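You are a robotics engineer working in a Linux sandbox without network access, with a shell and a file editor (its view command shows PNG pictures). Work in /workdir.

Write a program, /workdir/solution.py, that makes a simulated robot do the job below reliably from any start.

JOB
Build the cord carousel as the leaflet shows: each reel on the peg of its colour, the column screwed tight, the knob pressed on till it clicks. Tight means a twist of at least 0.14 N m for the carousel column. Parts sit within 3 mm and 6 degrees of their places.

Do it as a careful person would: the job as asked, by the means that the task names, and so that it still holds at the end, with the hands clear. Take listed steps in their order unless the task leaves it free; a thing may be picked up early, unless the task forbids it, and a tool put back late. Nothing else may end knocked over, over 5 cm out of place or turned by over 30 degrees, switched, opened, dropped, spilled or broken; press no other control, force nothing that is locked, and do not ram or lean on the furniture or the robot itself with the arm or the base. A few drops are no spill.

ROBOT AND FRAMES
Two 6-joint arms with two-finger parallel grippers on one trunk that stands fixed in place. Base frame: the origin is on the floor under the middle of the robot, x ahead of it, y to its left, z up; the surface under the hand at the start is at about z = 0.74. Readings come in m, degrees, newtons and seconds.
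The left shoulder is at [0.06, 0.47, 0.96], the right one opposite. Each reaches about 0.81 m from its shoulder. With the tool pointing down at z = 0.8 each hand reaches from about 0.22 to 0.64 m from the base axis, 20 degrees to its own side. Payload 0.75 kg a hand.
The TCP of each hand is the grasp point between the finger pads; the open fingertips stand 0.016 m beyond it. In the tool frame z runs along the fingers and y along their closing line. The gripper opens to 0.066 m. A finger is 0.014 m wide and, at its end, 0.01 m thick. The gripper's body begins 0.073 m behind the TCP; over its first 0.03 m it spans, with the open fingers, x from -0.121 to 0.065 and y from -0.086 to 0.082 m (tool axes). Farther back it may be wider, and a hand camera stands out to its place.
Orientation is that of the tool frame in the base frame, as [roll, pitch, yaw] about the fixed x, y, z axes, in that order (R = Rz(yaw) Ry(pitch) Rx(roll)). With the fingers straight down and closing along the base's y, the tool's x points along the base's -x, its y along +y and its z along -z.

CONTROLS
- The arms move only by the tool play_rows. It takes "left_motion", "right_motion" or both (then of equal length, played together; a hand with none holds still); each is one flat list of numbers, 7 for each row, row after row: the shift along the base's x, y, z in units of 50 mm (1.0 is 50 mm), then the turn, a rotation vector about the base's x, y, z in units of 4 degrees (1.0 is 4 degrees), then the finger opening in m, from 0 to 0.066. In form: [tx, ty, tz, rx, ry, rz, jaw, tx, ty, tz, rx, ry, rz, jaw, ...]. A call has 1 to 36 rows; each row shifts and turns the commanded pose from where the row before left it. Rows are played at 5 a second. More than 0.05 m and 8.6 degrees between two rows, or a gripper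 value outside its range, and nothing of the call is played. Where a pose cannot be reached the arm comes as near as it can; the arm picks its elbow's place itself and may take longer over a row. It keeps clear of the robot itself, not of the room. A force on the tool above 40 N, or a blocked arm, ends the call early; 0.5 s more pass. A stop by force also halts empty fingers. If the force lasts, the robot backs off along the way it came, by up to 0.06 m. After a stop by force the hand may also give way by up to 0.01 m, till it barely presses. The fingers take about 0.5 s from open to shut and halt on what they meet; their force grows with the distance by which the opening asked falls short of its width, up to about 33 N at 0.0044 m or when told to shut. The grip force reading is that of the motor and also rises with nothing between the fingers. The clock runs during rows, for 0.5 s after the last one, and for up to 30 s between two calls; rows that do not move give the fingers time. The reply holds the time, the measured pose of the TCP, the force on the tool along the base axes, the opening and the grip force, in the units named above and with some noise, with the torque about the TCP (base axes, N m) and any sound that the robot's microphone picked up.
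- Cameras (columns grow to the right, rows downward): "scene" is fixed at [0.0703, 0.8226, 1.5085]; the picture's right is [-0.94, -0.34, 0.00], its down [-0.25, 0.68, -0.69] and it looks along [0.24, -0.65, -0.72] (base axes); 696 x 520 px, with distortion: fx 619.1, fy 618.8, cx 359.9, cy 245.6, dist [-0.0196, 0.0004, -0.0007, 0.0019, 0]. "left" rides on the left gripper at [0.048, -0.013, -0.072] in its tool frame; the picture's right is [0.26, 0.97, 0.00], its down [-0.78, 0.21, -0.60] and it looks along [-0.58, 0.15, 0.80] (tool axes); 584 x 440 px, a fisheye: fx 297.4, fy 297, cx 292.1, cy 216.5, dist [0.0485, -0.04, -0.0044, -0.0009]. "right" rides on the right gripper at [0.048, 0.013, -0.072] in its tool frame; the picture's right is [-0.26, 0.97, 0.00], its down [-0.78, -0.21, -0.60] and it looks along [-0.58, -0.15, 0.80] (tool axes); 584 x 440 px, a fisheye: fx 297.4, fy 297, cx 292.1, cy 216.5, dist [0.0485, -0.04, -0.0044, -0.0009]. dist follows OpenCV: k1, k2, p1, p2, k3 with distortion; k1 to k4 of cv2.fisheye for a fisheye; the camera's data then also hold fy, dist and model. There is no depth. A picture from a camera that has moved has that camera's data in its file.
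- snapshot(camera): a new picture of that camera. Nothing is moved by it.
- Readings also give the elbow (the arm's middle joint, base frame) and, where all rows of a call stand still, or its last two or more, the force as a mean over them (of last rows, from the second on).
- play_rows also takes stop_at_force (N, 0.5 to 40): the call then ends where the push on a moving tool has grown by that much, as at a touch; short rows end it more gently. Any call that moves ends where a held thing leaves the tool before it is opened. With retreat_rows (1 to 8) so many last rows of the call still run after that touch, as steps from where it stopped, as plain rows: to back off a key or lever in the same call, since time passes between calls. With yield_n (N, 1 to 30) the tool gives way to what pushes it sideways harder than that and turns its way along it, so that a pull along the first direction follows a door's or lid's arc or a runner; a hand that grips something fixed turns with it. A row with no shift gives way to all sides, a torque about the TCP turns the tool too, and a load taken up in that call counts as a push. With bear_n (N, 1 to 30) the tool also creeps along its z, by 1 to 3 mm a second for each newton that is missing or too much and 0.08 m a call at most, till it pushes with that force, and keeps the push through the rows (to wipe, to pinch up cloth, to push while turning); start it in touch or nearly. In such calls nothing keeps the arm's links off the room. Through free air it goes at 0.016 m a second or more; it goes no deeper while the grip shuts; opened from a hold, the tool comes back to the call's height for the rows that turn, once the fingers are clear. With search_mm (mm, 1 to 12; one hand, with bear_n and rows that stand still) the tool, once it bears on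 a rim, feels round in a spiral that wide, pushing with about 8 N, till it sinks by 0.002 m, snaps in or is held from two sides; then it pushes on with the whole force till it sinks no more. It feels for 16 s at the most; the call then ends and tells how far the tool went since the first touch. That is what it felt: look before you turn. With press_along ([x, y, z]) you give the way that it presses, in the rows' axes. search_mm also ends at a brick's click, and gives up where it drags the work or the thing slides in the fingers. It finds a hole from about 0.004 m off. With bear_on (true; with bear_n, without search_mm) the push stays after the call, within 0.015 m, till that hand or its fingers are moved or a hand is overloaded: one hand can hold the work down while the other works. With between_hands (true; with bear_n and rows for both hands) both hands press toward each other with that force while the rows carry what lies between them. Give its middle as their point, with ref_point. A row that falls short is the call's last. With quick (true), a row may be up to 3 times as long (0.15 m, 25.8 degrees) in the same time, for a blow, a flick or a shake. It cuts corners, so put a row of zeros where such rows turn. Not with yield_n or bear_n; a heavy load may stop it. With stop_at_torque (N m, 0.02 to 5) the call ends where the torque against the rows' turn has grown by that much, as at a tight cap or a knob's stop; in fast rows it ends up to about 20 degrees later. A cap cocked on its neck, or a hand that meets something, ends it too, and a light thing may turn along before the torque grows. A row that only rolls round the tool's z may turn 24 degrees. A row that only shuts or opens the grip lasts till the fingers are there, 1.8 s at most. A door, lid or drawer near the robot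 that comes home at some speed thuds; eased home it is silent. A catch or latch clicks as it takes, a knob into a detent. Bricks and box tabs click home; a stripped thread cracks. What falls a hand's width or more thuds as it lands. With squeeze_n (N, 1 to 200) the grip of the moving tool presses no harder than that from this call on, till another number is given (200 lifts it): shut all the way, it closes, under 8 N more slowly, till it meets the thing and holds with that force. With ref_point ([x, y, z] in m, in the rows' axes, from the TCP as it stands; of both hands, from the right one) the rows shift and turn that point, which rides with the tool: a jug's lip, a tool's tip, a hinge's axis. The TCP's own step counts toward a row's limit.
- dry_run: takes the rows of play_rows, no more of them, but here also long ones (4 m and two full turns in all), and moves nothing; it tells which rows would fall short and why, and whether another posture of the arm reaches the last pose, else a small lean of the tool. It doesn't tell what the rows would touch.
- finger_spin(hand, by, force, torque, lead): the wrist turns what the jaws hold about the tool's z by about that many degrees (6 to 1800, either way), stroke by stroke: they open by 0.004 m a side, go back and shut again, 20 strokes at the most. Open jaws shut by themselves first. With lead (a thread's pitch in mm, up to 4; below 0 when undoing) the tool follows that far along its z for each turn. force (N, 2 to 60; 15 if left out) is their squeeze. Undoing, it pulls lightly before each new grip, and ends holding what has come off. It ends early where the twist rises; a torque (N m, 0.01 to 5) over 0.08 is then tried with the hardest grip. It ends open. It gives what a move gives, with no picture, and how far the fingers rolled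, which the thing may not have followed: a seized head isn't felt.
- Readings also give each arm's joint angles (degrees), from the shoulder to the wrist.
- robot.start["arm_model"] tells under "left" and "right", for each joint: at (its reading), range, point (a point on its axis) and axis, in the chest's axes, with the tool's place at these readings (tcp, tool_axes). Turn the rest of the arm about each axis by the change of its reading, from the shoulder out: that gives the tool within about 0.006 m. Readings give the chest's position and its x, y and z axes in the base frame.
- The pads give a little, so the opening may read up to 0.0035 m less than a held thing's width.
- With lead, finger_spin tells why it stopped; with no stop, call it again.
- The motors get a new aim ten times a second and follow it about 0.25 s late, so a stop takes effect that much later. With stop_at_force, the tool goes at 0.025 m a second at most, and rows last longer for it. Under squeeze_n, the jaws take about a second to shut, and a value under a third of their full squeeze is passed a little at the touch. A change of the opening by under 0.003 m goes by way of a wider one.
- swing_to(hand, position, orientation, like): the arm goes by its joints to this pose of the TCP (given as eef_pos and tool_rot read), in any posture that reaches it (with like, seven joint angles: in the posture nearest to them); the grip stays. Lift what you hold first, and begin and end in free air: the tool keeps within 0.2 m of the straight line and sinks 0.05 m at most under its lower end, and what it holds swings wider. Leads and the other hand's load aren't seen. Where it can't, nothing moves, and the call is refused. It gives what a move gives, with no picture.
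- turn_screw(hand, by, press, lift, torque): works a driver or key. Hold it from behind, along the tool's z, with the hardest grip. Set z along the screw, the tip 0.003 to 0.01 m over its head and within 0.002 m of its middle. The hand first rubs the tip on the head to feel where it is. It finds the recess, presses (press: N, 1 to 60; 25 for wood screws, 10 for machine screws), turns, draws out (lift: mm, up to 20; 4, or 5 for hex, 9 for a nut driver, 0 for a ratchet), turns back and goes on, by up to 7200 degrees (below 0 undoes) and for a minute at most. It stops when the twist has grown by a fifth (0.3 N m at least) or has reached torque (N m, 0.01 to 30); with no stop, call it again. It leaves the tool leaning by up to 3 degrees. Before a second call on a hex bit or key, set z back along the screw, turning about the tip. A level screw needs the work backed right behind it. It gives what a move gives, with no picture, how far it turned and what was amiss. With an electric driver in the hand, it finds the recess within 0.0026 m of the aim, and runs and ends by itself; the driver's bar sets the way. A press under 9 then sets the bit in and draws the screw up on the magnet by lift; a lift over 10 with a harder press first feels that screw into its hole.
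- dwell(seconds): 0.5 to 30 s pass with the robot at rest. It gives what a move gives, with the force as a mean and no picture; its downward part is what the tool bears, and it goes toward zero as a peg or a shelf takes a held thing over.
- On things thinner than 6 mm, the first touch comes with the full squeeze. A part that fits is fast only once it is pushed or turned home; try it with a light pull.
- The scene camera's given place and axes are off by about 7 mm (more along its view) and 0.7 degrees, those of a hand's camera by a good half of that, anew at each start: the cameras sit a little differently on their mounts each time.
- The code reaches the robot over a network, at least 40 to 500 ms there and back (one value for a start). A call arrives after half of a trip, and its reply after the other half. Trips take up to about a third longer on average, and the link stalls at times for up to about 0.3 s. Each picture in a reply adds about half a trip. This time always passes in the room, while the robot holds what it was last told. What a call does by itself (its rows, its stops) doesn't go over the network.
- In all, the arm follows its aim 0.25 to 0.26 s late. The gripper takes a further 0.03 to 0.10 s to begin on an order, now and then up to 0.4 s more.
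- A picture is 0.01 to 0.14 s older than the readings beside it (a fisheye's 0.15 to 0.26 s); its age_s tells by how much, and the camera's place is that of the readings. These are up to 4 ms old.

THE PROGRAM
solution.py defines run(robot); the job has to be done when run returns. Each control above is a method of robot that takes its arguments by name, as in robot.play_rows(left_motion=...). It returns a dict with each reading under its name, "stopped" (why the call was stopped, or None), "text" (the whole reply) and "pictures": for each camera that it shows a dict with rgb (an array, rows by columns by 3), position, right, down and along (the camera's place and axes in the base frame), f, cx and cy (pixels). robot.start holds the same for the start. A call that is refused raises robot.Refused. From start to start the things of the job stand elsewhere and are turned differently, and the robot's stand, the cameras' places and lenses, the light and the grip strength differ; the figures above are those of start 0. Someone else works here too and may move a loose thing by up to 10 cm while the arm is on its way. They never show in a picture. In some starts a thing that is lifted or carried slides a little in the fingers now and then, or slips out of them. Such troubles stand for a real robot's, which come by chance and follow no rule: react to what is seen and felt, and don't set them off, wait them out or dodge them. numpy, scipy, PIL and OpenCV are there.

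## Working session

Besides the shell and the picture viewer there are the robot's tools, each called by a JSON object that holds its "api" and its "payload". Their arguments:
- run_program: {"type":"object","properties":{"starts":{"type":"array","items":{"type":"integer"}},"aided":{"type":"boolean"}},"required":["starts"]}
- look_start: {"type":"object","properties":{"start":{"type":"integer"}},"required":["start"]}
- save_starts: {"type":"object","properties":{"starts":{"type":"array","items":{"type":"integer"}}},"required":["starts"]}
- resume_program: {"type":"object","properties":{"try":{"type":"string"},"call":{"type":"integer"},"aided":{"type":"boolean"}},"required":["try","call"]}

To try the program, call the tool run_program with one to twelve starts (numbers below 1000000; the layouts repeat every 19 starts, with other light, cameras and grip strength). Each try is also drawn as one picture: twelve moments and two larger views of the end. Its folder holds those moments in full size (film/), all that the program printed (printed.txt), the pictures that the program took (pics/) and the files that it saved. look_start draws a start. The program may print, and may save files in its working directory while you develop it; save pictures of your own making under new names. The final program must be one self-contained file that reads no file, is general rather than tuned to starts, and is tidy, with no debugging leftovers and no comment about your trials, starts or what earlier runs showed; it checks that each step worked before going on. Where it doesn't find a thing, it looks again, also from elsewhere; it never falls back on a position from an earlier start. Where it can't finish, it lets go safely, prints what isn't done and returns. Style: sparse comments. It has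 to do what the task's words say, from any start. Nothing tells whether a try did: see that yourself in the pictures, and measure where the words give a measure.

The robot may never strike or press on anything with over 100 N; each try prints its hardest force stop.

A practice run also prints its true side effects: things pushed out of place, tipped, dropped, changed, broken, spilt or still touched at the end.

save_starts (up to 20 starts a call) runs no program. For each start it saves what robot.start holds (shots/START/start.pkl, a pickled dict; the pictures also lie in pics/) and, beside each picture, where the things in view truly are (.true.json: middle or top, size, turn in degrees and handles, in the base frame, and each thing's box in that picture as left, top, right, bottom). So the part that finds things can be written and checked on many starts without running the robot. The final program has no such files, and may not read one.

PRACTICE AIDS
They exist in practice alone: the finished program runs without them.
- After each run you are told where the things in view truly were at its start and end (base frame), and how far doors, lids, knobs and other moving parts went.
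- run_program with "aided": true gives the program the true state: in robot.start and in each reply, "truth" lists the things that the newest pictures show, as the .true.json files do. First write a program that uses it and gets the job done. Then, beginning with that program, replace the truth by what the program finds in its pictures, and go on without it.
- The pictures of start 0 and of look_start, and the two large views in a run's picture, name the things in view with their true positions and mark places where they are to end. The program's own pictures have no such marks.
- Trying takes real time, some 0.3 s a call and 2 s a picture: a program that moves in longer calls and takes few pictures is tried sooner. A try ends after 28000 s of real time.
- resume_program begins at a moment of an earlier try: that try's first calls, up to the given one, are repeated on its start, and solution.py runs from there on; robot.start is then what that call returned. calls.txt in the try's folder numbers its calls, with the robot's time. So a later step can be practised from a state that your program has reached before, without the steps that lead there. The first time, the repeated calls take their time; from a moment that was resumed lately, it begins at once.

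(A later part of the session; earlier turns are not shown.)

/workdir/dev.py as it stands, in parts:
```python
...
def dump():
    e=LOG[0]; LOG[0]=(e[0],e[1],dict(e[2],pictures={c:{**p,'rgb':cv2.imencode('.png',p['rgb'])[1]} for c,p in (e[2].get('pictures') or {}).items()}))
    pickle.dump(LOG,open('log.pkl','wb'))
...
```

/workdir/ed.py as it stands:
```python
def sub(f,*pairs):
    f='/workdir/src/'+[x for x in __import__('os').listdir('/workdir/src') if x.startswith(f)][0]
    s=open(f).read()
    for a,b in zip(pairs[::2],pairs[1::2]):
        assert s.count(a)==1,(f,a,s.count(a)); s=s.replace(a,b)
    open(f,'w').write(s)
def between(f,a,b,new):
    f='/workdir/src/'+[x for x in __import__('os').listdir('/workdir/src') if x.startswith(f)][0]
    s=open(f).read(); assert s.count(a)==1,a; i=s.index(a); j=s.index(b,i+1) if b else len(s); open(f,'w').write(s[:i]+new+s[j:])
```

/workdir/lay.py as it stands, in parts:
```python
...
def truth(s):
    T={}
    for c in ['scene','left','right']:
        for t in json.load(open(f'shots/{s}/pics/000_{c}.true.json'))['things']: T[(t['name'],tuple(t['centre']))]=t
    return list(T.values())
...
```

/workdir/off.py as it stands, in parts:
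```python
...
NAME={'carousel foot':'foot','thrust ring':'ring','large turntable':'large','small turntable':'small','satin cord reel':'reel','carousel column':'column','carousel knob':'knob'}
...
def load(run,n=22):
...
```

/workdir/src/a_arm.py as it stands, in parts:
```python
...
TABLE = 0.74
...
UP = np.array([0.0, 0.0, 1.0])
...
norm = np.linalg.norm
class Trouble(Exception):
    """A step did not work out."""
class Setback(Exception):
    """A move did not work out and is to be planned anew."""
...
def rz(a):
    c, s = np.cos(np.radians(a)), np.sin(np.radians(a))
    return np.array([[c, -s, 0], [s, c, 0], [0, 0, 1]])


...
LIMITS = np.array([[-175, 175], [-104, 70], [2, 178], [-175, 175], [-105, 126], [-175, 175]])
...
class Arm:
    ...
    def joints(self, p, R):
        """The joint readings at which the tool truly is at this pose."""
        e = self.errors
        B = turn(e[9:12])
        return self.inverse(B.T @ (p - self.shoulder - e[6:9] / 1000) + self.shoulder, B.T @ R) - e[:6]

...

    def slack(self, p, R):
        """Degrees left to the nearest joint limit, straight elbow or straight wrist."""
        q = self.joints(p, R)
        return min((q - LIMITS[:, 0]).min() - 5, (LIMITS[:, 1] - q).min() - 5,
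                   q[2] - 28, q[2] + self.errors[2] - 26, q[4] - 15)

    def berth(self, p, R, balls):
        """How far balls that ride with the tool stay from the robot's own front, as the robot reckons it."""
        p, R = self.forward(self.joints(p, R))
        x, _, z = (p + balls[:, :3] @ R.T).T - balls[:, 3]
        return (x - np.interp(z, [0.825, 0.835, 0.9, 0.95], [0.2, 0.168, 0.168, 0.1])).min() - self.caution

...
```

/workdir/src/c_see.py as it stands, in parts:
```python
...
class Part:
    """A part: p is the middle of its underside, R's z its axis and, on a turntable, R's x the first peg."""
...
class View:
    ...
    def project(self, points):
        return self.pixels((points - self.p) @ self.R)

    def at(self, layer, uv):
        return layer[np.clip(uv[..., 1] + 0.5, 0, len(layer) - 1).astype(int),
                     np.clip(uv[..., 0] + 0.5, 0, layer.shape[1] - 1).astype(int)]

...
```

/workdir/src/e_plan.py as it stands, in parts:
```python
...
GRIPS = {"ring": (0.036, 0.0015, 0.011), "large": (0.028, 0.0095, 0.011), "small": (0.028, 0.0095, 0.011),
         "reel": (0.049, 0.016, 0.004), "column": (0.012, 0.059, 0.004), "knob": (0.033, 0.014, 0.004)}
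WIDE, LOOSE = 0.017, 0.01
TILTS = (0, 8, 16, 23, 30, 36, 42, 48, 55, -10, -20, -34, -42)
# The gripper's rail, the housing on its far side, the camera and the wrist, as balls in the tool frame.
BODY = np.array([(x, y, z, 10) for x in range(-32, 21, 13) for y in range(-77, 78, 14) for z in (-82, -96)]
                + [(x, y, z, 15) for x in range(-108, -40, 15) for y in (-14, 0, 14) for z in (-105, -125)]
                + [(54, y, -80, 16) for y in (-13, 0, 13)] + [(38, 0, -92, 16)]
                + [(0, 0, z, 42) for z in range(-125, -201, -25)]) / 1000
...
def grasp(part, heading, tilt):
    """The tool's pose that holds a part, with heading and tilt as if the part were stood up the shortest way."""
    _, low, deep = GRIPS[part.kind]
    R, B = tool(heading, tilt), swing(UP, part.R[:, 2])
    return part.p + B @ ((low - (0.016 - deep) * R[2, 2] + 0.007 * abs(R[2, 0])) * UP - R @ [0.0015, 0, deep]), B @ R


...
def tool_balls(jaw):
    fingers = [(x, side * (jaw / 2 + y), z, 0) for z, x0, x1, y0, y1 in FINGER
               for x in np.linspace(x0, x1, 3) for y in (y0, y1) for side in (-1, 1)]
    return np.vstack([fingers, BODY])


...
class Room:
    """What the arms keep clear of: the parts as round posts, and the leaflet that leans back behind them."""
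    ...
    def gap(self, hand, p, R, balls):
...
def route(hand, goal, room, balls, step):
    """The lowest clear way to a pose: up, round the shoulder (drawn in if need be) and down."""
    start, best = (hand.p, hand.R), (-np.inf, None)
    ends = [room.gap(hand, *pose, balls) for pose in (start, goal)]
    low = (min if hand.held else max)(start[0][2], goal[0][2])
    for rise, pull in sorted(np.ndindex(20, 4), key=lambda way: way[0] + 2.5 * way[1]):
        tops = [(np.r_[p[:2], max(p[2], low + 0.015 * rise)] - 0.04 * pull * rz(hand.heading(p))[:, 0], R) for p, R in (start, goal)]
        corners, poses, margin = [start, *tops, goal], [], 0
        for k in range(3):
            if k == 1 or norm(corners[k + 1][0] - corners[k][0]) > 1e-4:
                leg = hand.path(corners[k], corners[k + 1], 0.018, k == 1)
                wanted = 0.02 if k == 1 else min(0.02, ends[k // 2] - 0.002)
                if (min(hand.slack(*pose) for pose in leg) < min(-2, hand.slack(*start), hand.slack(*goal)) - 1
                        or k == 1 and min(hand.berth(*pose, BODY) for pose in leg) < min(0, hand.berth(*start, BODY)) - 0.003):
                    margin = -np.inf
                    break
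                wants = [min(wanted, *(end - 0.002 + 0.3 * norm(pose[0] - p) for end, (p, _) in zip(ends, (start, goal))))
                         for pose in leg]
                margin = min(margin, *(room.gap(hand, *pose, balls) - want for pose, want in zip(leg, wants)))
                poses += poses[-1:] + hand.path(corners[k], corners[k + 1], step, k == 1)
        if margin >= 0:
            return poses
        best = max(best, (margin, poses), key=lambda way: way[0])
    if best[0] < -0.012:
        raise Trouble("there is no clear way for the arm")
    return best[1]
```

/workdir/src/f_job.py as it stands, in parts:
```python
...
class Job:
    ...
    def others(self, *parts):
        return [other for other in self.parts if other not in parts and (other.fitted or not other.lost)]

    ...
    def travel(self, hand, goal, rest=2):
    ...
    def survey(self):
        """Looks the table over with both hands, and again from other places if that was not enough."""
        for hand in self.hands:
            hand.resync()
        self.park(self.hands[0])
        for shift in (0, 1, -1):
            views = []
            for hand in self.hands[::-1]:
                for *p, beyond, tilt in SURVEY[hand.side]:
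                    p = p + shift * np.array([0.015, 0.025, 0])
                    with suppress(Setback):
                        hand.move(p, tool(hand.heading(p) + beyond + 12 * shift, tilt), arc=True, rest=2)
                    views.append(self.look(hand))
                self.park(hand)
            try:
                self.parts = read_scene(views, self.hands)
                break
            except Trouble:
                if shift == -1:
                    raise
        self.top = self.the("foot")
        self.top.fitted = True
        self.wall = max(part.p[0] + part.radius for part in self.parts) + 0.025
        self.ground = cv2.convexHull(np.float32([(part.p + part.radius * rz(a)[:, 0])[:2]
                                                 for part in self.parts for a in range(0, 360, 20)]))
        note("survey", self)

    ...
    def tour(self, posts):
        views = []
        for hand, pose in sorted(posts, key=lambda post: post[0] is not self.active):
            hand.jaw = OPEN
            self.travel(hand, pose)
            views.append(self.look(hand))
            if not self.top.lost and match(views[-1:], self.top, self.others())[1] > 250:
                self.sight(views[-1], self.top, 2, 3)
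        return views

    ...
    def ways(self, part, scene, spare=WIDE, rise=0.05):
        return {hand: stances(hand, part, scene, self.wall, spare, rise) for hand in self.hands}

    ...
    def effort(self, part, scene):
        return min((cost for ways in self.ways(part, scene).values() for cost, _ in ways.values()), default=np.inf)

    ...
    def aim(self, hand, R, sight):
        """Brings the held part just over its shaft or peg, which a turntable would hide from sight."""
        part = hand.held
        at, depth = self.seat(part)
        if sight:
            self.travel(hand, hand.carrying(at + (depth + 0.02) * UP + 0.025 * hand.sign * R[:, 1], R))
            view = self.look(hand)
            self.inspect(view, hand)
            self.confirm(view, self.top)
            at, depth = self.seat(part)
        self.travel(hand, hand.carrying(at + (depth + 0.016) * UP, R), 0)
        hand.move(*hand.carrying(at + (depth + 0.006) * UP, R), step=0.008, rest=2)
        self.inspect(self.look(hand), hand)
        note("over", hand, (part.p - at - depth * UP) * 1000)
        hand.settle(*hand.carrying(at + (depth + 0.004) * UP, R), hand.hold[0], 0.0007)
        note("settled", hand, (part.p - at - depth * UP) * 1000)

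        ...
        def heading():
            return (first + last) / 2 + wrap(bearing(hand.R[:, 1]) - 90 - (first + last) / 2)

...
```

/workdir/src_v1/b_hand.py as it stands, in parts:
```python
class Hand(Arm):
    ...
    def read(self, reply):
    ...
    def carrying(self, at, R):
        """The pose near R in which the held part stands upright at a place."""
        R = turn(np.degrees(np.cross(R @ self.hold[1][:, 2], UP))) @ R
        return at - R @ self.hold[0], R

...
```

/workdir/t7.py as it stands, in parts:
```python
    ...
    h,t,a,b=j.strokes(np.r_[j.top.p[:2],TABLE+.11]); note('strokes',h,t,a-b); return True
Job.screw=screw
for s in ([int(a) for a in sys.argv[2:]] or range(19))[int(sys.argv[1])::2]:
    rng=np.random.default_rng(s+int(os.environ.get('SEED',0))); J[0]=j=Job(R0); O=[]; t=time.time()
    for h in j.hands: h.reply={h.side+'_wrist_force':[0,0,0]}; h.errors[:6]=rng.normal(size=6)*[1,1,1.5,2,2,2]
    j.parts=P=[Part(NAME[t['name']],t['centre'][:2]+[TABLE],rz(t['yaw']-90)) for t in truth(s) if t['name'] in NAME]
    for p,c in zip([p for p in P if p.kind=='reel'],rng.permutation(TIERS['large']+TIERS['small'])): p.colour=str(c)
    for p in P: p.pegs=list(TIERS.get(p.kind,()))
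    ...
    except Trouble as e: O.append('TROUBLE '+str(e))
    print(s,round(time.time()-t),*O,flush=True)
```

{"api": "run_program", "payload": {"starts": [7,8,9], "aided": true}}

```text
start 7: the program ran to its end; ended at 455 s after 242 calls; force stops 0; side effects: none; picture: runs/023_start7/film.png
truly, at the start (base frame, m): carousel foot middle [0.409, 0.158, 0.775], turned -93.0 degrees; thrust ring middle [0.588, 0.033, 0.745], turned -164.0 degrees; large turntable middle [0.532, 0.38, 0.757], turned -12.0 degrees; satin cord reel middle [0.343, -0.245, 0.763], turned 61.0 degrees; satin cord reel middle [0.262, 0.253, 0.763], turned -8.0 degrees; satin cord reel middle [0.433, 0.57, 0.763], turned -132.0 degrees; satin cord reel middle [0.327, -0.108, 0.763], turned 59.0 degrees; satin cord reel middle [0.341, 0.297, 0.763], turned 53.0 degrees; small turntable middle [0.54, -0.179, 0.757], turned 97.0 degrees; satin cord reel middle [0.374, 0.012, 0.763], turned -86.0 degrees; satin cord reel middle [0.342, 0.526, 0.763], turned -146.0 degrees; satin cord reel middle [0.276, -0.017, 0.763], turned 130.0 degrees; satin cord reel middle [0.259, 0.41, 0.763], turned 166.0 degrees; satin cord reel middle [0.236, 0.072, 0.763], turned -147.0 degrees; carousel column middle [0.525, -0.011, 0.787], turned 76.0 degrees; carousel knob middle [0.618, 0.099, 0.761], turned -151.0 degrees
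truly, at the end (base frame, m): carousel foot middle [0.409, 0.158, 0.775], turned -93.0 degrees; large turntable middle [0.409, 0.158, 0.789], turned -42.0 degrees; satin cord reel middle [0.247, 0.148, 0.763], turned 72.0 degrees; satin cord reel middle [0.262, 0.253, 0.763], turned -8.0 degrees; satin cord reel middle [0.433, 0.57, 0.763], turned -132.0 degrees; satin cord reel middle [0.327, -0.108, 0.763], turned 59.0 degrees; satin cord reel middle [0.341, 0.297, 0.763], turned 53.0 degrees; small turntable middle [0.54, -0.179, 0.757], turned 97.0 degrees; satin cord reel middle [0.374, 0.012, 0.763], turned -86.0 degrees; satin cord reel middle [0.342, 0.526, 0.763], turned -146.0 degrees; satin cord reel middle [0.276, -0.017, 0.763], turned 130.0 degrees; satin cord reel middle [0.259, 0.41, 0.763], turned 166.0 degrees; satin cord reel middle [0.236, 0.072, 0.763], turned -147.0 degrees; carousel column middle [0.525, -0.011, 0.787], turned 76.0 degrees; carousel knob middle [0.619, 0.1, 0.761], turned -150.0 degrees
Stopped because injected. Not done: red reel, orange reel, yellow reel, pink reel, white reel, column, tightening the column, small turntable, green reel, teal reel, blue reel, purple reel, black reel, knob.

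start 8: the program ran to its end; ended at 483 s after 211 calls; force stops 0; side effects: none; picture: runs/023_start8/film.png
truly, at the start (base frame, m): carousel foot middle [0.36, 0.052, 0.775], turned -88.0 degrees; thrust ring middle [0.541, 0.107, 0.745], turned -114.0 degrees; large turntable middle [0.52, 0.264, 0.757], turned 84.0 degrees; satin cord reel middle [0.243, -0.169, 0.763], turned -147.0 degrees; satin cord reel middle [0.233, 0.131, 0.763], turned -170.0 degrees; satin cord reel middle [0.236, 0.376, 0.763], turned -167.0 degrees; satin cord reel middle [0.248, -0.265, 0.763], turned -9.0 degrees; satin cord reel middle [0.351, 0.259, 0.763], turned 68.0 degrees; small turntable middle [0.536, -0.217, 0.757], turned -80.0 degrees; satin cord reel middle [0.302, -0.075, 0.763], turned -85.0 degrees; satin cord reel middle [0.329, 0.44, 0.763], turned -69.0 degrees; satin cord reel middle [0.374, -0.152, 0.763], turned 11.0 degrees; satin cord reel middle [0.266, 0.234, 0.763], turned 46.0 degrees; satin cord reel middle [0.363, -0.363, 0.763], turned -98.0 degrees; carousel column middle [0.62, 0.002, 0.787], turned 85.0 degrees; carousel knob middle [0.559, 0.039, 0.761], turned -8.0 degrees
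truly, at the end (base frame, m): carousel foot middle [0.36, 0.052, 0.775], turned -88.0 degrees; large turntable middle [0.36, 0.052, 0.789], turned 53.0 degrees; satin cord reel middle [0.484, -0.058, 0.763], turned 90.0 degrees; satin cord reel middle [0.233, 0.131, 0.763], turned -170.0 degrees; satin cord reel middle [0.236, 0.376, 0.763], turned -167.0 degrees; satin cord reel middle [0.248, -0.265, 0.763], turned -9.0 degrees; satin cord reel middle [0.351, 0.259, 0.763], turned 68.0 degrees; small turntable middle [0.536, -0.217, 0.757], turned -80.0 degrees; satin cord reel middle [0.302, -0.075, 0.763], turned -85.0 degrees; satin cord reel middle [0.329, 0.44, 0.763], turned -69.0 degrees; satin cord reel middle [0.374, -0.152, 0.763], turned 11.0 degrees; satin cord reel middle [0.363, -0.363, 0.763], turned -98.0 degrees; carousel column middle [0.62, 0.002, 0.787], turned 85.0 degrees; carousel knob middle [0.559, 0.039, 0.761], turned -8.0 degrees
Stopped because injected. Not done: red reel, orange reel, yellow reel, pink reel, white reel, column, tightening the column, small turntable, green reel, teal reel, blue reel, purple reel, black reel, knob.

start 9: the program ran to its end; ended at 419 s after 215 calls; force stops 0; side effects: none; picture: runs/023_start9/film.png
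truly, at the start (base frame, m): carousel foot middle [0.46, 0.05, 0.775], turned -90.0 degrees; thrust ring middle [0.331, 0.041, 0.745], turned -164.0 degrees; large turntable middle [0.627, 0.254, 0.757], turned 8.0 degrees; satin cord reel middle [0.431, -0.375, 0.763], turned -92.0 degrees; satin cord reel middle [0.322, 0.238, 0.763], turned -41.0 degrees; satin cord reel middle [0.408, 0.321, 0.763], turned -156.0 degrees; satin cord reel middle [0.358, -0.177, 0.763], turned 148.0 degrees; satin cord reel middle [0.45, 0.216, 0.763], turned 71.0 degrees; small turntable middle [0.619, -0.294, 0.757], turned -151.0 degrees; satin cord reel middle [0.358, -0.094, 0.763], turned -32.0 degrees; satin cord reel middle [0.519, 0.458, 0.763], turned 99.0 degrees; satin cord reel middle [0.451, -0.101, 0.763], turned -29.0 degrees; satin cord reel middle [0.387, 0.415, 0.763], turned -51.0 degrees; satin cord reel middle [0.36, -0.294, 0.763], turned -67.0 degrees; carousel column middle [0.59, -0.059, 0.787], turned 94.0 degrees; carousel knob middle [0.616, 0.062, 0.761], turned 128.0 degrees
truly, at the end (base frame, m): carousel foot middle [0.46, 0.05, 0.775], turned -90.0 degrees; large turntable middle [0.46, 0.05, 0.789], turned -10.0 degrees; satin cord reel middle [0.532, -0.119, 0.763], turned -70.0 degrees; satin cord reel middle [0.322, 0.238, 0.763], turned -41.0 degrees; satin cord reel middle [0.408, 0.321, 0.763], turned -156.0 degrees; satin cord reel middle [0.358, -0.177, 0.763], turned 148.0 degrees; satin cord reel middle [0.45, 0.216, 0.763], turned 71.0 degrees; small turntable middle [0.619, -0.294, 0.757], turned -151.0 degrees; satin cord reel middle [0.358, -0.094, 0.763], turned -32.0 degrees; satin cord reel middle [0.519, 0.458, 0.763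], turned 99.0 degrees; satin cord reel middle [0.451, -0.101, 0.763], turned -29.0 degrees; satin cord reel middle [0.387, 0.415, 0.763], turned -51.0 degrees; satin cord reel middle [0.36, -0.294, 0.763], turned -67.0 degrees; carousel column middle [0.59, -0.059, 0.787], turned 94.0 degrees; carousel knob middle [0.513, 0.364, 0.761], turned 116.0 degrees
Stopped because injected. Not done: red reel, orange reel, yellow reel, pink reel, white reel, column, tightening the column, small turntable, green reel, teal reel, blue reel, purple reel, black reel, knob.
```

```bash
cd /workdir && cat lay.py | head -20; cat > t11.py <<'E'
from off import *
from lay import truth
H,V,T=load('022_start113')
A=np.array([t['centre'][:2] for s in range(19) for t in truth(s) if t['name'] in NAME]); print(A.min(0),A.max(0))
a=np.radians(np.arange(0,360,30)); ring=.0245*np.c_[np.cos(a),np.sin(a),0*a]
ys=np.arange(.72,-.53,-.04); print('    ',''.join(f'{y*100:4.0f}' for y in ys))
for x in np.arange(.76,.13,-.04):
    row=''
    for y in ys:
        p=np.array([x,y,TABLE+.046]); n=sum((v.at(v.clear,v.project(p+ring)).mean()>.8) and (v.p[2]-p[2])/norm(v.p-p)>.5 for v in V)
        row+=f'{n:3d}'+('*' if (abs(A-[x,y]).max(1)<.02).any() else ' ')
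    print(f'{x:.2f}',row)
E
python t11.py
```

```text
import json,cv2,numpy as np
from mont import mont
def truth(s):
    T={}
    for c in ['scene','left','right']:
        for t in json.load(open(f'shots/{s}/pics/000_{c}.true.json'))['things']: T[(t['name'],tuple(t['centre']))]=t
    return list(T.values())
if __name__=='__main__':
  ims=[]
  for s in range(19):
    im=np.full((330,480,3),255,np.uint8); k=400
    f=lambda x,y:(int(260-y*k),int(330-(x-.08)*k))
    for sy in (.47,-.47): cv2.circle(im,f(.06,sy),int(.59*k),(200,200,200)); 
    for t in truth(s):
        n=t['name']; c=t['centre']
        r={'carousel foot':77,'thrust ring':18,'large turntable':96,'small turntable':90,'satin cord reel':24.5,'carousel column':18,'carousel knob':16.6}.get(n)
        col={'carousel foot':(200,80,0),'thrust ring':(0,180,220),'large turntable':(40,110,170),'small turntable':(90,90,90),'satin cord reel':(0,150,0),'carousel column':(160,0,160),'carousel knob':(0,0,255)}.get(n,(0,0,0))
        if r: cv2.circle(im,f(*c[:2]),int(r*k/1000),col,2)
        else: cv2.putText(im,n[:8],f(*c[:2]),0,.4,col); 
        if s==0 and not r: print(t)
[ 0.22 -0.42] [0.65 0.6 ]
       72  68  64  60  56  52  48  44  40  36  32  28  24  20  16  12   8   4  -0  -4  -8 -12 -16 -20 -24 -28 -32 -36 -40 -44 -48 -52
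0.76   1   1   1   1   1   1   1   1   2   2   1   1   1   1   2   4   3   2   2   3   4   5   4   4   2   2   2   1   3   3   3   3 
0.72   1   1   2   2   2   1   2   2   3   4   3   3   1   4   4   6   4   4   3   6   6   6   5   5   2   2   3   4   5   4   3   3 
0.68   1   2   2   2   3   3   3   4   5   5   4   5   5   7   5   8   9   7   9   7   7   7   6   5   4   3   3   5   4   4   4   2 
0.64   3   3   3   3   4   4   3   3*  5   5   4*  5   8*  9   9* 10*  9* 11* 10*  9   7   8   6   4*  4   4   3   5   4   4   4   2 
0.60   3   4   4   4   4   4*  4   4*  5   4   5   6   7   7*  9*  9* 12* 11*  9* 10*  9*  9*  5   4   5   5*  5   5   4   4   4   2 
0.56   3   3   5   5   4   4   4   4*  5   4*  6*  6*  6*  5*  9  10* 11* 12* 10   8   8   8   6*  4*  4   4   6   7*  4   4   2   1 
0.52   3   4   4   5   5   5   4   4*  5*  5*  5   6*  5*  5*  7   9* 10*  8*  8*  8*  8*  7*  5*  4*  4*  6   7   6   4   3   2   1 
0.48   2   4   4   4   3*  5   5   4*  5*  5*  5*  5*  6*  5*  5*  9*  8*  6*  7*  7*  6   5*  4   4   4*  6*  7   6   6   2   1   1 
0.44   2   3   4   4   4*  4   4*  4*  6   5   5*  6   5*  6*  6   9   7*  7*  7*  7*  6   4*  5*  4   5*  4*  6*  5*  5   3   1   1 
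0.40   3   4   4   5   5*  5*  5   4   5*  5*  4*  5*  6*  6*  7*  9* 10  10*  9*  9   6*  5*  6*  5*  5*  6*  5   5*  4*  2   2   2 
0.36   4   4   3   4*  4   5*  6*  6*  6*  4*  4*  5*  5*  4*  5*  8  10* 10*  8*  7*  6*  5   4*  4*  5*  6*  6*  5*  5   3   2   2 
0.32   1   3   3   3   4   4   5   5*  3   3*  3   3*  5*  6*  6*  7*  9*  8*  9   7   4*  4*  5*  4   5*  6   6*  6*  5   4   2   2 
0.28   1   2   2   2   3*  3   4*  4*  4*  3*  4*  4*  4*  4*  4*  7   9* 10   9*  7*  4*  4*  5*  5*  3*  4*  4*  3*  3   3   3   3 
0.24   2   2   1   1   2   3   2*  4*  4*  4*  4*  4   3   3*  4   6*  8* 10*  9*  5*  5*  4   5*  5*  4   4*  4   3*  2*  2   2   2 
0.20   2   2   2   2   2   2   1   1   3   4   5   4   4   4   4   5   6   7   5   4   4   4   4   4   2   3   3   2   2   2   2   2 
0.16   2   2   2   2   1   1   1   1   1   1   1   3   3   2   2   4   4   4   1   1   1   0   0   1   1   1   1   1   1   1   2   1 
```

```bash
cd /workdir && python - <<'E'
s=open('t7.py').read()
s=s.replace("for h in j.hands: h.reply=","for h in j.hands: h.reply=")
s=s.replace("    for p,c in zip([p for p in P if p.kind=='reel']","""    gap=lambda p,q:norm(p.p-q.p)-p.radius-q.radius
    G=min(gap(p,q) for p in P for q in P if p is not q); O.append(f'gap{G*1000:.0f}'); d=np.r_[rng.uniform(-.02,.02),rng.uniform(-.04,.04),0]
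    for p in P: p.p=p.p+d; p.p[0]=max(p.p[0],.22)
    for _ in range(600):
        p=P[rng.integers(len(P))]; old=p.p; p.p=old+np.r_[rng.normal(size=2)*(.003 if p.kind=='foot' else .008),0]
        if not(.22<p.p[0] and p.p[0]+p.radius<.73 and p.p[0]<.655 and -.43<p.p[1]<.61 and all(gap(p,q)>G for q in P if q is not p)): p.p=old
        p.R=rz(rng.uniform(0,360))
    for p,c in zip([p for p in P if p.kind=='reel']""")
s=s.replace("print(s,round(time.time()-t),*O,flush=True)","print(s,round(time.time()-t),*O,flush=True)\n    if 'TROUBLE' in O[-1]: pickle.dump([(p.kind,p.p,p.R,p.colour,list(p.pegs),set(p.loaded),p.fitted,list(p.axial)) for p in j.parts],open(f'bad_{s}_{os.environ.get(\"SEED\",0)}.pkl','wb'))")
open('t12.py','w').write(s)
E
export OMP_NUM_THREADS=1; for k in 0 1; do (for S in 100 200 300; do SEED=$S python t12.py $k; done > j$k.txt 2>&1 &) ; done; sleep 570; cat j0.txt j1.txt | cut -c1-250
```

```text
0 62 gap29 rin:l0 lar:l0 red:r23 ora:l0 yel:l0 pin:l-10 whi:l8 [tea 1 l-10] [kno 2 l8] col:l16 S:l0/280 sma:r30 gre:l0 tea:l-10 blu:l-10 pur:l-10 bla:r30 kno:l8
2 38 gap23 rin:l0 lar:l8 red:l8 ora:r23 yel:l-10 pin:r0 whi:l8 col:r0 S:l0/280 sma:r0 gre:l16 tea:r0 blu:l0 pur:r23 bla:r0 kno:l23
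4 37 gap24 rin:l0 lar:l0 red:r0 ora:l0 yel:l-10 pin:l0 whi:r0 [col 0 l0] col:l0 S:l0/280 sma:r16 gre:l-20 tea:r30 blu:l8 pur:l0 bla:l8 kno:l30
6 40 gap42 rin:l30 lar:l8 red:l8 ora:r16 yel:r0 pin:r0 whi:l23 [col 7 r30] col:l8 S:l8/160 sma:r8 gre:r23 tea:l16 blu:l8 pur:r0 bla:l16 kno:l8
8 61 gap36 rin:l8 lar:l0 red:r0 ora:l16 yel:r8 pin:r16 whi:r-10 [bla 0 l0] [kno 10 r36] col:r42(10.0) S:l0/280 sma:r0 gre:l0 tea:r0 blu:l16 pur:l0 bla:l0 kno:r0
10 49 gap30 rin:r16 lar:l0 red:r0 ora:l0 yel:r30(6.5) pin:l0 whi:l0 [kno 1 r0] col:l0 S:l0/280 sma:r8 gre:l0 tea:l0 blu:r8 pur:r23 bla:r23 kno:r8
12 63 gap33 rin:l23 [pin 3 l-20] lar:l0 red:l-20 ora:l0 yel:l0 pin:l-10 whi:l0 col:l23 S:l0/280 sma:l30 gre:l-20 tea:- [tea 1 r0] tea:l-10 blu:r55(15.8) [blu 1 r8] blu:l0 pur:l0 bla:l0 kno:l-20
14 67 gap36 rin:l0 lar:l8 red:l0 ora:- [ora 1 r0] ora:l0 yel:r36(7.3) pin:l0 whi:l16 [col 5 l30] col:l0 S:l0/280 sma:r48(17.0) gre:r30 tea:l8 blu:l23 pur:l0 bla:l0 kno:l16
16 40 gap21 rin:l0 lar:l0 red:r0 ora:r30(6.9) yel:l0 pin:r16 whi:l0 col:l0 S:l0/280 sma:r16 gre:l8 tea:r30(6.1) blu:l0 pur:l-10 bla:r8 kno:r30
18 54 gap35 rin:l0 [whi 2 l-20] lar:l0 red:l16 ora:l0 yel:r8 pin:l0 whi:l0 col:r23 S:l0/280 sma:r23 gre:l8 tea:l0 blu:l0 pur:r-20 bla:l0 kno:l16
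1 49 gap30 rin:r8 lar:l8 red:r0 ora:l8 yel:l0 pin:l0 whi:r0 [col 6 r30] col:r8 S:l0/280 sma:r8 gre:l0 tea:r0 blu:r16 pur:r23 bla:l8 kno:l30
3 47 gap20 rin:l0 lar:l0 red:l0 ora:l8 yel:l0 pin:l0 whi:l0 col:l0 S:l0/280 sma:- [sma 6 r23] sma:l8 gre:l0 tea:- [tea 0 r8] tea:l0 blu:l0 pur:l0 bla:l0 kno:l16
5 45 gap22 rin:l0 lar:l0 red:r16 ora:l0 yel:l16 pin:l0 whi:l8 [pur 0 l0] col:l23 S:l0/280 sma:r30 gre:r48(14.1) [gre 1 r8] gre:l0 tea:l0 blu:l8 pur:l0 bla:l0 kno:l23
7 5 gap38 rin:- TROUBLE there is no way to move the ring
9 72 gap34 rin:l0 [kno 6 l30] lar:l8 red:l0 ora:l0 yel:l16 pin:l8 whi:- [whi 1 r0] whi:l0 [col 7 l36] col:l0 S:l0/280 sma:r36(7.7) gre:r48(12.2) [gre 2 r8] gre:l8 tea:r30 blu:r23 pur:l16 bla:- [bla 0 r0] bla:l8 kno:l16
11 59 gap33 rin:l0 lar:l0 red:r48(14.5) [red 0 r0] red:l8 ora:r23 yel:r-20 pin:l0 whi:l-10 [tea 2 l-10] col:l16 S:l0/280 sma:r30 gre:l0 tea:l-10 blu:l0 pur:l8 bla:r16 kno:l-20
13 70 gap32 rin:l23 lar:l16 red:l23 ora:l8 yel:r0 pin:r0 whi:l23 [kno 2 l0] col:r0 S:r0/280 sma:r0 gre:r0 tea:l23 blu:r42(10.5) pur:l8 bla:r8 kno:l16
15 51 gap21 rin:l16 lar:l0 red:l0 ora:l-10 yel:l0 pin:l0 whi:r23 col:l8 S:l0/280 sma:r36(7.8) gre:r23 tea:l8 blu:l-20 pur:- [pur 4 r23] pur:l0 bla:r36(7.1) kno:r36(8.2)
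17 49 gap27 rin:l23 lar:l0 red:r8 ora:l16 yel:l16 pin:l0 whi:l8 [kno 1 l0] col:l0 S:l0/280 sma:r30 gre:r16 tea:r16 blu:l36(7.9) pur:l0 bla:l0 kno:l8
1 51 gap30 rin:l-10 lar:l8 red:l8 ora:r23 yel:r30 pin:l0 whi:l0 col:l8 S:l0/280 sma:r16 gre:r30 tea:l16 blu:l0 pur:r8 bla:r30 kno:l23
3 45 gap20 rin:l0 lar:l8 red:l0 ora:l0 yel:l0 pin:l0 whi:l16 col:l0 S:l0/280 sma:l30(6.7) gre:l0 tea:l0 blu:r36(8.4) pur:l8 bla:l36(8.9) kno:l16
```

```bash
cd /workdir && cat > t13.py <<'E'
from off import *
class R0:
    start={f'{s}_{k}':v for s,y in (('left',.5),('right',-.5)) for k,v in (('eef_pos',[.3,y,1.]),('tool_rot',[180,0,180]),('opening',.066))}
j=Job(R0); j.parts=[]
for kind,p,R,colour,pegs,loaded,fitted,axial in pickle.load(open(sys.argv[1],'rb')):
    q=Part(kind,p,R,colour); q.pegs,q.loaded,q.fitted,q.axial=pegs,loaded,fitted,axial; j.parts.append(q)
j.wall=max(p.p[0]+p.radius for p in j.parts)+.025
t=next(p for p in j.parts if sys.argv[2] in str(p)); print(t.p,j.wall)
for o in sorted(j.others(t),key=lambda o:norm(o.p-t.p))[:6]: print(str(o),o.p,round(norm(o.p-t.p)-o.radius-t.radius,3),j.effort(t,j.others(o)),j.effort(o,j.parts))
print(j.effort(t,[t]))
E
python t13.py bad_7_100.pkl ring
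```

```text
[ 0.62 -0.01  0.74] 0.6818755543384457
knob [0.57 0.11 0.74] 0.098 inf 0.8648875347331528
column [ 0.43 -0.07  0.74] 0.161 inf 1.6485582998904408e-31
small turntable [ 0.57 -0.21  0.74] 0.101 inf 0.15999999999999925Traceback (most recent call last):
  File "/workdir/t13.py", line 9, in <module>
    for o in sorted(j.others(t),key=lambda o:norm(o.p-t.p))[:6]: print(str(o),o.p,round(norm(o.p-t.p)-o.radius-t.radius,3),j.effort(t,j.others(o)),j.effort(o,j.parts))
                                                                                                                                                   ~~~~~~~~^^^^^^^^^^^
  File "src/f_job.py", line 260, in effort
    return min((cost for ways in self.ways(part, scene).values() for cost, _ in ways.values()), default=np.inf)
                                 ~~~~~~~~~^^^^^^^^^^^^^
  File "src/f_job.py", line 223, in ways
    return {hand: stances(hand, part, scene, self.wall, spare, rise) for hand in self.hands}
                  ~~~~~~~^^^^^^^^^^^^^^^^^^^^^^^^^^^^^^^^^^^^^^^^^^^
  File "src/e_plan.py", line 100, in stances
    room = Room(parts, wall, TABLE if part.lean() > 3 else part.p[2] + GRIPS[part.kind][1] - 0.0005, part)
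                                                                       ~~~~~^^^^^^^^^^^
KeyError: 'foot'
```

```bash
cd /workdir && cat > t14.py <<'E'
from off import *
from lay import truth
class R0:
    start={f'{s}_{k}':v for s,y in (('left',.5),('right',-.5)) for k,v in (('eef_pos',[.3,y,1.]),('tool_rot',[180,0,180]),('opening',.066))}
j=Job(R0)
for kind in ('ring','knob','column','reel','small'):
    name=[k for k,v in NAME.items() if v==kind][0]
    D=sorted(round(min(norm(np.array(t['centre'][:2])-h.shoulder[:2]) for h in j.hands),3) for s in range(19) for t in truth(s) if t['name']==name)
    print(kind,'true reach',D[-4:])
    for wall in (1,0):
        row=[]
        for x in np.arange(.58,.69,.01):
            p=Part(kind,[x,0,TABLE]); j.wall=1 if wall else x+p.radius+.025
            w=j.ways(p,[p])[j.hands[0]]; row.append(f'{np.hypot(x-.06,.47):.3f}:{min(w,key=lambda t:w[t][0]) if w else "-"}')
        print('  ',*row)
E
python t14.py; cat j0.txt j1.txt | grep -c .;  grep TROUBLE j0.txt j1.txt | cut -c1-250
```

```text
ring true reach [np.float64(0.664), np.float64(0.666), np.float64(0.685), np.float64(0.708)]
   0.701:42 0.708:42 0.716:- 0.723:- 0.731:- 0.739:- 0.747:- 0.754:- 0.762:- 0.770:- 0.778:-
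   0.701:42 0.708:42 0.716:- 0.723:- 0.731:- 0.739:- 0.747:- 0.754:- 0.762:- 0.770:- 0.778:-
knob true reach [np.float64(0.67), np.float64(0.672), np.float64(0.69), np.float64(0.695)]
   0.701:42 0.708:42 0.716:- 0.723:- 0.731:- 0.739:- 0.747:- 0.754:- 0.762:- 0.770:- 0.778:-
   0.701:42 0.708:42 0.716:- 0.723:- 0.731:- 0.739:- 0.747:- 0.754:- 0.762:- 0.770:- 0.778:-
column true reach [np.float64(0.657), np.float64(0.671), np.float64(0.72), np.float64(0.73)]
   0.701:36 0.708:36 0.716:42 0.723:42 0.731:48 0.739:55 0.747:- 0.754:- 0.762:- 0.770:- 0.778:-
   0.701:36 0.708:36 0.716:42 0.723:42 0.731:48 0.739:55 0.747:- 0.754:- 0.762:- 0.770:- 0.778:-
reel true reach [np.float64(0.644), np.float64(0.644), np.float64(0.651), np.float64(0.681)]
   0.701:42 0.708:42 0.716:48 0.723:- 0.731:- 0.739:- 0.747:- 0.754:- 0.762:- 0.770:- 0.778:-
   0.701:42 0.708:42 0.716:48 0.723:- 0.731:- 0.739:- 0.747:- 0.754:- 0.762:- 0.770:- 0.778:-
small true reach [np.float64(0.627), np.float64(0.629), np.float64(0.649), np.float64(0.682)]
   0.701:36 0.708:42 0.716:- 0.723:- 0.731:- 0.739:- 0.747:- 0.754:- 0.762:- 0.770:- 0.778:-
   0.701:36 0.708:42 0.716:- 0.723:- 0.731:- 0.739:- 0.747:- 0.754:- 0.762:- 0.770:- 0.778:-
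25
j0.txt:2 46 gap23 rin:l0 lar:l0 red:r16 ora:l0 yel:l8 pin:r0 whi:r0 col:r0 S:l0/280 sma:r0 gre:r0 tea:l-20 blu:r42(11.5) pur:l0 bla:l16 TROUBLE there is no clear way for the arm
j1.txt:7 5 gap38 rin:- TROUBLE there is no way to move the ring
```

```bash
cd /workdir && cat > t15.py <<'E'
from off import *
class R0:
    start={f'{s}_{k}':v for s,y in (('left',.5),('right',-.5)) for k,v in (('eef_pos',[.3,y,1.]),('tool_rot',[180,0,180]),('opening',.066))}
j=Job(R0); h=j.hands[0]
for kind in ('ring','knob','reel','small'):
  for d in (.72,.74,.76):
    p=Part(kind,[.06+np.sqrt(d*d-.47**2),0,TABLE]); room=Room([p],1,p.p[2]+GRIPS[kind][1]-.0005,p); balls=tool_balls(GRIPS[kind][0]+WIDE); row=[]
    for t in (42,45,48,52,55,60):
        q,R=grasp(p,h.heading(p.p),t); lift=max(0,TABLE+.001-q[2]-(balls[:,:3]@R[2])[balls[:,3]==0].min()); q=q+lift*UP
        a=h.joints(q,R); b=h.joints(q+.05*UP,R)
        row.append(f'{t}: el{a[2]:.0f} wr{a[4]:.0f}/{b[4]:.0f} gap{room.gap(h,q,R,balls)*1000:.0f} L{lift*1000:.0f}')
    print(kind,d,' | '.join(row))
E
python t15.py
```

```text
ring 0.72 42: el43 wr27/31 gap9 L0 | 45: el48 wr20/25 gap9 L0 | 48: el52 wr15/19 gap9 L0 | 52: el56 wr7/11 gap9 L0 | 55: el59 wr2/6 gap3 L0 | 60: el62 wr6/3 gap-6 L0
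ring 0.74 42: el24 wr37/40 gap9 L0 | 45: el33 wr28/32 gap9 L0 | 48: el39 wr21/25 gap9 L0 | 52: el45 wr13/17 gap9 L0 | 55: el48 wr8/11 gap3 L0 | 60: el52 wr1/2 gap-6 L0
ring 0.76 42: el11 wr43/48 gap9 L0 | 45: el11 wr39/44 gap9 L0 | 48: el11 wr36/36 gap9 L0 | 52: el27 wr22/24 gap9 L0 | 55: el33 wr15/18 gap3 L0 | 60: el40 wr5/8 gap-6 L0
knob 0.72 42: el41 wr29/34 gap9 L0 | 45: el46 wr23/27 gap9 L0 | 48: el50 wr17/21 gap9 L0 | 52: el54 wr10/14 gap10 L0 | 55: el57 wr4/8 gap9 L0 | 60: el60 wr4/0 gap7 L0
knob 0.74 42: el11 wr44/45 gap9 L0 | 45: el29 wr32/35 gap9 L0 | 48: el36 wr24/28 gap9 L0 | 52: el42 wr16/20 gap10 L0 | 55: el46 wr10/14 gap9 L0 | 60: el50 wr1/5 gap7 L0
knob 0.76 42: el11 wr44/49 gap9 L0 | 45: el11 wr41/45 gap9 L0 | 48: el11 wr37/42 gap9 L0 | 52: el21 wr27/29 gap10 L0 | 55: el29 wr19/21 gap9 L0 | 60: el37 wr8/11 gap7 L0
reel 0.72 42: el41 wr29/34 gap9 L0 | 45: el46 wr23/27 gap9 L0 | 48: el50 wr17/22 gap9 L0 | 52: el54 wr10/14 gap9 L0 | 55: el57 wr4/9 gap10 L0 | 60: el60 wr4/0 gap9 L0
reel 0.74 42: el13 wr44/46 gap9 L0 | 45: el29 wr32/35 gap9 L0 | 48: el36 wr24/28 gap9 L0 | 52: el42 wr16/20 gap9 L0 | 55: el46 wr10/14 gap10 L0 | 60: el50 wr1/5 gap9 L0
reel 0.76 42: el11 wr45/49 gap9 L0 | 45: el11 wr41/45 gap9 L0 | 48: el11 wr37/42 gap9 L0 | 52: el21 wr27/29 gap9 L0 | 55: el29 wr19/21 gap10 L0 | 60: el37 wr8/11 gap9 L0
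small 0.72 42: el44 wr27/32 gap6 L0 | 45: el48 wr21/25 gap5 L0 | 48: el52 wr15/19 gap5 L0 | 52: el57 wr8/12 gap5 L0 | 55: el59 wr3/7 gap5 L0 | 60: el62 wr6/2 gap2 L0
small 0.74 42: el25 wr37/40 gap7 L0 | 45: el34 wr29/32 gap6 L0 | 48: el40 wr22/26 gap6 L0 | 52: el45 wr14/17 gap6 L0 | 55: el49 wr8/12 gap6 L0 | 60: el53 wr1/3 gap2 L0
small 0.76 42: el11 wr44/49 gap7 L0 | 45: el11 wr40/45 gap7 L0 | 48: el11 wr36/37 gap6 L0 | 52: el29 wr22/25 gap7 L0 | 55: el35 wr16/18 gap7 L0 | 60: el41 wr6/8 gap2 L0
```

```bash
cd /workdir && sed -i 's/f.{t}: el{a\[2\]:.0f}/f'"'"'{t}: sh{a[1]:.0f} el{a[2]:.0f}/; s/ gap{room.*L{lift\*1000:.0f}//; s/(.72,.74,.76)/(.71,.72,.73,.74,.75)/; s/(42,45,48,52,55,60)/(36,42,45,48,52,55)/; s/,.reel.,.small.)/)/' t15.py && python t15.py; python - <<'E'
import pickle
s=pickle.load(open('/workdir/shots/0/start.pkl','rb'))
m=s['arm_model']['left']; print([ (j['range']) for j in (m['joints'] if 'joints' in m else m) if isinstance(j,dict)])
E
grep -c . j0.txt j1.txt;  grep TROUBLE j0.txt j1.txt | cut -c1-250
```

```text
ring 0.71 36: sh69 el39 wr36/41 | 42: sh65 el50 wr23/28 | 45: sh64 el54 wr18/22 | 48: sh63 el57 wr12/16 | 52: sh63 el61 wr5/9 | 55: sh62 el63 wr0/4
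ring 0.72 36: sh74 el29 wr41/45 | 42: sh68 el43 wr27/31 | 45: sh67 el48 wr20/25 | 48: sh66 el52 wr15/19 | 52: sh65 el56 wr7/11 | 55: sh64 el59 wr2/6
ring 0.73 36: sh82 el11 wr50/55 | 42: sh72 el36 wr31/34 | 45: sh70 el41 wr24/28 | 48: sh68 el46 wr18/22 | 52: sh67 el51 wr10/14 | 55: sh67 el54 wr5/8
ring 0.74 36: sh82 el11 wr50/55 | 42: sh78 el24 wr37/40 | 45: sh74 el33 wr28/32 | 48: sh72 el39 wr21/25 | 52: sh70 el45 wr13/17 | 55: sh69 el48 wr8/11
ring 0.75 36: sh82 el11 wr50/55 | 42: sh84 el11 wr43/48 | 45: sh81 el18 wr36/37 | 48: sh76 el30 wr26/29 | 52: sh73 el38 wr17/20 | 55: sh72 el42 wr11/14
knob 0.71 36: sh69 el36 wr39/44 | 42: sh65 el47 wr26/30 | 45: sh64 el52 wr20/24 | 48: sh63 el55 wr14/19 | 52: sh62 el59 wr7/11 | 55: sh62 el61 wr2/6
knob 0.72 36: sh75 el24 wr45/50 | 42: sh68 el41 wr29/34 | 45: sh66 el46 wr23/27 | 48: sh65 el50 wr17/21 | 52: sh64 el54 wr10/14 | 55: sh64 el57 wr4/8
knob 0.73 36: sh81 el11 wr52/56 | 42: sh72 el32 wr34/38 | 45: sh70 el39 wr27/31 | 48: sh68 el43 wr20/24 | 52: sh67 el49 wr13/16 | 55: sh66 el52 wr7/11
knob 0.74 36: sh81 el11 wr52/56 | 42: sh83 el11 wr44/45 | 45: sh75 el29 wr32/35 | 48: sh72 el36 wr24/28 | 52: sh70 el42 wr16/20 | 55: sh69 el46 wr10/14
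knob 0.75 36: sh81 el11 wr52/56 | 42: sh82 el11 wr44/49 | 45: sh83 el11 wr41/45 | 48: sh78 el24 wr30/33 | 52: sh74 el34 wr20/23 | 55: sh73 el39 wr14/17
[]
j0.txt:14
j1.txt:13
j0.txt:2 46 gap23 rin:l0 lar:l0 red:r16 ora:l0 yel:l8 pin:r0 whi:r0 col:r0 S:l0/280 sma:r0 gre:r0 tea:l-20 blu:r42(11.5) pur:l0 bla:l16 TROUBLE there is no clear way for the arm
j0.txt:6 5 gap42 rin:- TROUBLE there is no way to move the ring
j1.txt:7 5 gap38 rin:- TROUBLE there is no way to move the ring
```

```bash
cd /workdir && cat > e1.py <<'E'
from ed import *
between('a','    def slack(','    def berth(','''    def slack(self, p, R):
        """Roughly the degrees left to the nearest joint limit, straight elbow or straight wrist."""
        q = self.joints(p, R)
        low, high = np.sort([q, q + self.errors[:6]], axis=0)
        return min((np.minimum(q - LIMITS[:, 0], LIMITS[:, 1] - q)[[0, 2, 3, 4, 5]]).min() - 5,
                   0.75 * (LIMITS[1, 1] - 0.5 - high[1]), low[2] - 27, 0.7 * (low[4] - 9))

''')
sub('e','42, 48, 55,','42, 47, 52,')
E
python e1.py; pkill -f t12.py; sleep 1; pkill -f t12.py; sleep 1;  pkill -f t12.py; python t14.py | cut -c1-150 | awk 'NR%3!=0'; ls bad*; sed -i 's/except Trouble as e: O.append(.TROUBLE .+str(e))/except Trouble as e: O.append("TROUBLE "+str(e)+" "+" ".join(f.name for f in __import__("traceback").extract_tb(e.__traceback__)))/' t12.py; SEED=200 python t12.py 0 2
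```

```text
ring true reach [np.float64(0.664), np.float64(0.666), np.float64(0.685), np.float64(0.708)]
   0.701:36 0.708:36 0.716:42 0.723:42 0.731:47 0.739:- 0.747:- 0.754:- 0.762:- 0.770:- 0.778:-
knob true reach [np.float64(0.67), np.float64(0.672), np.float64(0.69), np.float64(0.695)]
   0.701:36 0.708:36 0.716:42 0.723:42 0.731:47 0.739:- 0.747:- 0.754:- 0.762:- 0.770:- 0.778:-
column true reach [np.float64(0.657), np.float64(0.671), np.float64(0.72), np.float64(0.73)]
   0.701:36 0.708:36 0.716:42 0.723:42 0.731:42 0.739:47 0.747:52 0.754:- 0.762:- 0.770:- 0.778:-
reel true reach [np.float64(0.644), np.float64(0.644), np.float64(0.651), np.float64(0.681)]
   0.701:36 0.708:36 0.716:42 0.723:42 0.731:47 0.739:52 0.747:- 0.754:- 0.762:- 0.770:- 0.778:-
small true reach [np.float64(0.627), np.float64(0.629), np.float64(0.649), np.float64(0.682)]
   0.701:36 0.708:36 0.716:42 0.723:42 0.731:47 0.739:52 0.747:- 0.754:- 0.762:- 0.770:- 0.778:-
bad_2_200.pkl
bad_6_200.pkl
bad_7_100.pkl
2 36 gap23 rin:l0 lar:l0 red:r16 ora:l0 yel:l0 pin:r0 whi:r0 col:r0 S:l0/280 sma:r0 gre:r0 tea:l-20 blu:r42(10.7) pur:l0 bla:l16 TROUBLE there is no clear way for the arm <module> build persist <lambda> fit insert aim travel route
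```

```bash
cd /workdir && sed 's/^Job.screw=screw/Job.screw=screw\nplain=off.route\ndef route(hand,goal,room,balls,step):\n    try: return plain(hand,goal,room,balls,step)\n    except Trouble:\n        for p,R in ((hand.p,hand.R),goal): print(p,hand.joints(p,R),hand.slack(p,R),hand.berth(p,R,BODY),room.gap(hand,p,R,balls),[round(hand.slack(p+z*UP,R),1) for z in (.02,.04,.06,.08,.1,.12)])\n        print([(str(p),p.p) for p in J[0].parts]); raise\noff.route=route/' t12.py > t16.py; SEED=200 python t16.py 0 2
```

```text
[0.5  0.03 0.79] [43.17 55.82 55.37  0.8  57.47 -3.02] 10.261123145405463 0.22841811521122454 0.03604934043452471 [np.float64(11.5), np.float64(12.6), np.float64(13.6), np.float64(14.4), np.float64(14.9), np.float64(15.2)]
[ 0.17 -0.04  0.94] [75.99 24.17 83.39 -0.19 61.13  0.47] 33.99962051107471 -0.012070202997039231 0.020000000000000018 [np.float64(34.7), np.float64(35.2), np.float64(35.6), np.float64(35.8), np.float64(35.7), np.float64(34.6)]
[('foot', array([ 0.26, -0.02,  0.74])), ('large turntable', array([ 0.26, -0.02,  0.77])), ('black reel', array([0.5 , 0.03, 0.76])), ('small turntable', array([ 0.26, -0.02,  0.85])), ('knob', array([0.57, 0.06, 0.74]))]
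2 49 gap23 rin:l0 lar:l0 red:r16 ora:l0 yel:l0 pin:r0 whi:r0 col:r0 S:l0/280 sma:r0 gre:r0 tea:l-20 blu:r42(10.7) pur:l0 bla:l16 TROUBLE there is no clear way for the arm <module> build persist <lambda> fit insert aim travel route route
```

```bash
cd /workdir && cat > e1.py <<'E'
from ed import *
sub('e','raise Trouble("there is no clear way','raise Setback("there is no clear way')
sub('f','''            self.travel(hand, hand.carrying(at + (depth + 0.02) * UP + 0.025 * hand.sign * R[:, 1], R))
''','''            sides = [hand.carrying(at + (depth + 0.025) * UP + 0.025 * side * R[:, 1], R) for side in (hand.sign, -hand.sign)]
            self.travel(hand, max(sides, key=lambda pose: hand.slack(*pose) > -1 and hand.berth(*pose, BODY) > 0))
''',
'''            self.travel(hand, pose)
            views.append''','''            with suppress(Setback):
                self.travel(hand, pose)
            views.append''')
E
python e1.py; export OMP_NUM_THREADS=1; for k in 0 1; do (for S in 100 200 300 400; do SEED=$S python t12.py $k; done > j$k.txt 2>&1 &) ; done; sleep 575; grep -c . j0.txt j1.txt;  grep -E "TROUBLE|SETB|Error" j0.txt j1.txt | cut -c1-300
```

```text
j0.txt:12
j1.txt:11
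```

```bash
cd /workdir; sleep 578;  grep -c . j0.txt j1.txt
```

```text
j0.txt:24
j1.txt:24
```

```bash
cd /workdir; sleep 578;  grep -c . j0.txt j1.txt
```

```text
j0.txt:34
j1.txt:36
```

```bash
cd /workdir; sleep 400;  grep -c . j0.txt j1.txt;  grep -E "TROUBLE|SETB|Error" j0.txt j1.txt | cut -c1-400
```

```text
j0.txt:40
j1.txt:36
j0.txt:10 96 gap30 rin:r0 lar:l0 red:l0 ora:l16 yel:l8 pin:r16 whi:r8 [col 2 l16] col:l0 S:l0/280 sma:r8 gre:r23 tea:l8 SETBACK there is no clear way for the arm tea:l8 SETBACK there is no clear way for the arm tea:l8 SETBACK there is no clear way for the arm tea:l8 SETBACK there is no clear way for the arm tea:l8 SETBACK there is no clear way for the arm tea:l8 SETBACK there is no clear way for t
j1.txt:17 5 gap27 rin:- TROUBLE there is no way to move the ring <module> build persist <lambda> fit unblock
j1.txt:17 6 gap27 rin:- TROUBLE there is no way to move the ring <module> build persist <lambda> fit unblock
j1.txt:17 6 gap27 rin:- TROUBLE there is no way to move the ring <module> build persist <lambda> fit unblock
```

```bash
cd /workdir; export OMP_NUM_THREADS=1; ls bad*; python - <<'E'
import pickle,glob,numpy as np
for f in glob.glob('bad_17*'):
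    p=[x[1] for x in pickle.load(open(f,'rb')) if x[0]=='ring'][0]; print(f,p,np.hypot(p[0]-.06,abs(p[1])-.47))
E
S=$(ls bad_10* | sed 's/.*_\([0-9]*\).pkl/\1/'); sed -i 's/    except Trouble:$/    except Setback:/; s/for p in J\[0\].parts\]); raise/for p in J[0].parts]); raise Trouble("x")/' t16.py; SEED=$S python t16.py 0 10 | sed 's/np.float64//g'
```

```text
bad_10_300.pkl
bad_17_200.pkl
bad_17_300.pkl
bad_17_400.pkl
bad_2_200.pkl
bad_6_200.pkl
bad_7_100.pkl
bad_17_200.pkl [0.6538201  0.00812693 0.74      ] 0.7522958493677756
bad_17_300.pkl [0.6437237 0.0014974 0.74     ] 0.7484838290025015
bad_17_400.pkl [0.65220777 0.02807969 0.74      ] 0.7389205634584705
[0.22 0.65 1.  ] [-48.66 -21.   121.29   1.26  78.16  -2.11] 42.84089219482091 0.04448046903886868 0.32400000000000007 [(38.8), (34.9), (31.1), (27.3), (23.5), (19.7)]
[0.54 0.08 0.82] [39.18 62.92 31.2  -0.53 76.52 10.79] 4.202193975478661 0.29873903455204553 0.017032289464202096 [(1.9), (-1.6), (-7.5), (-17.4), (-17.4), (-17.4)]
[('foot', array([0.37, 0.01, 0.74])), ('large turntable', array([0.37, 0.01, 0.77])), ('purple reel', array([ 0.27, -0.35,  0.74])), ('small turntable', array([0.37, 0.01, 0.85])), ('teal reel', array([0.54, 0.08, 0.74])), ('blue reel', array([0.45, 0.13, 0.74])), ('black reel', array([0.22, 0.2 , 0.74])), ('knob', array([ 0.24, -0.11,  0.74]))]
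10 31 gap30 rin:r0 lar:l0 red:l0 ora:l16 yel:l8 pin:r16 whi:r8 [col 2 l16] col:l0 S:l0/280 sma:r8 gre:r23 tea:l8 TROUBLE x <module> build persist <lambda> fit pick travel route
```

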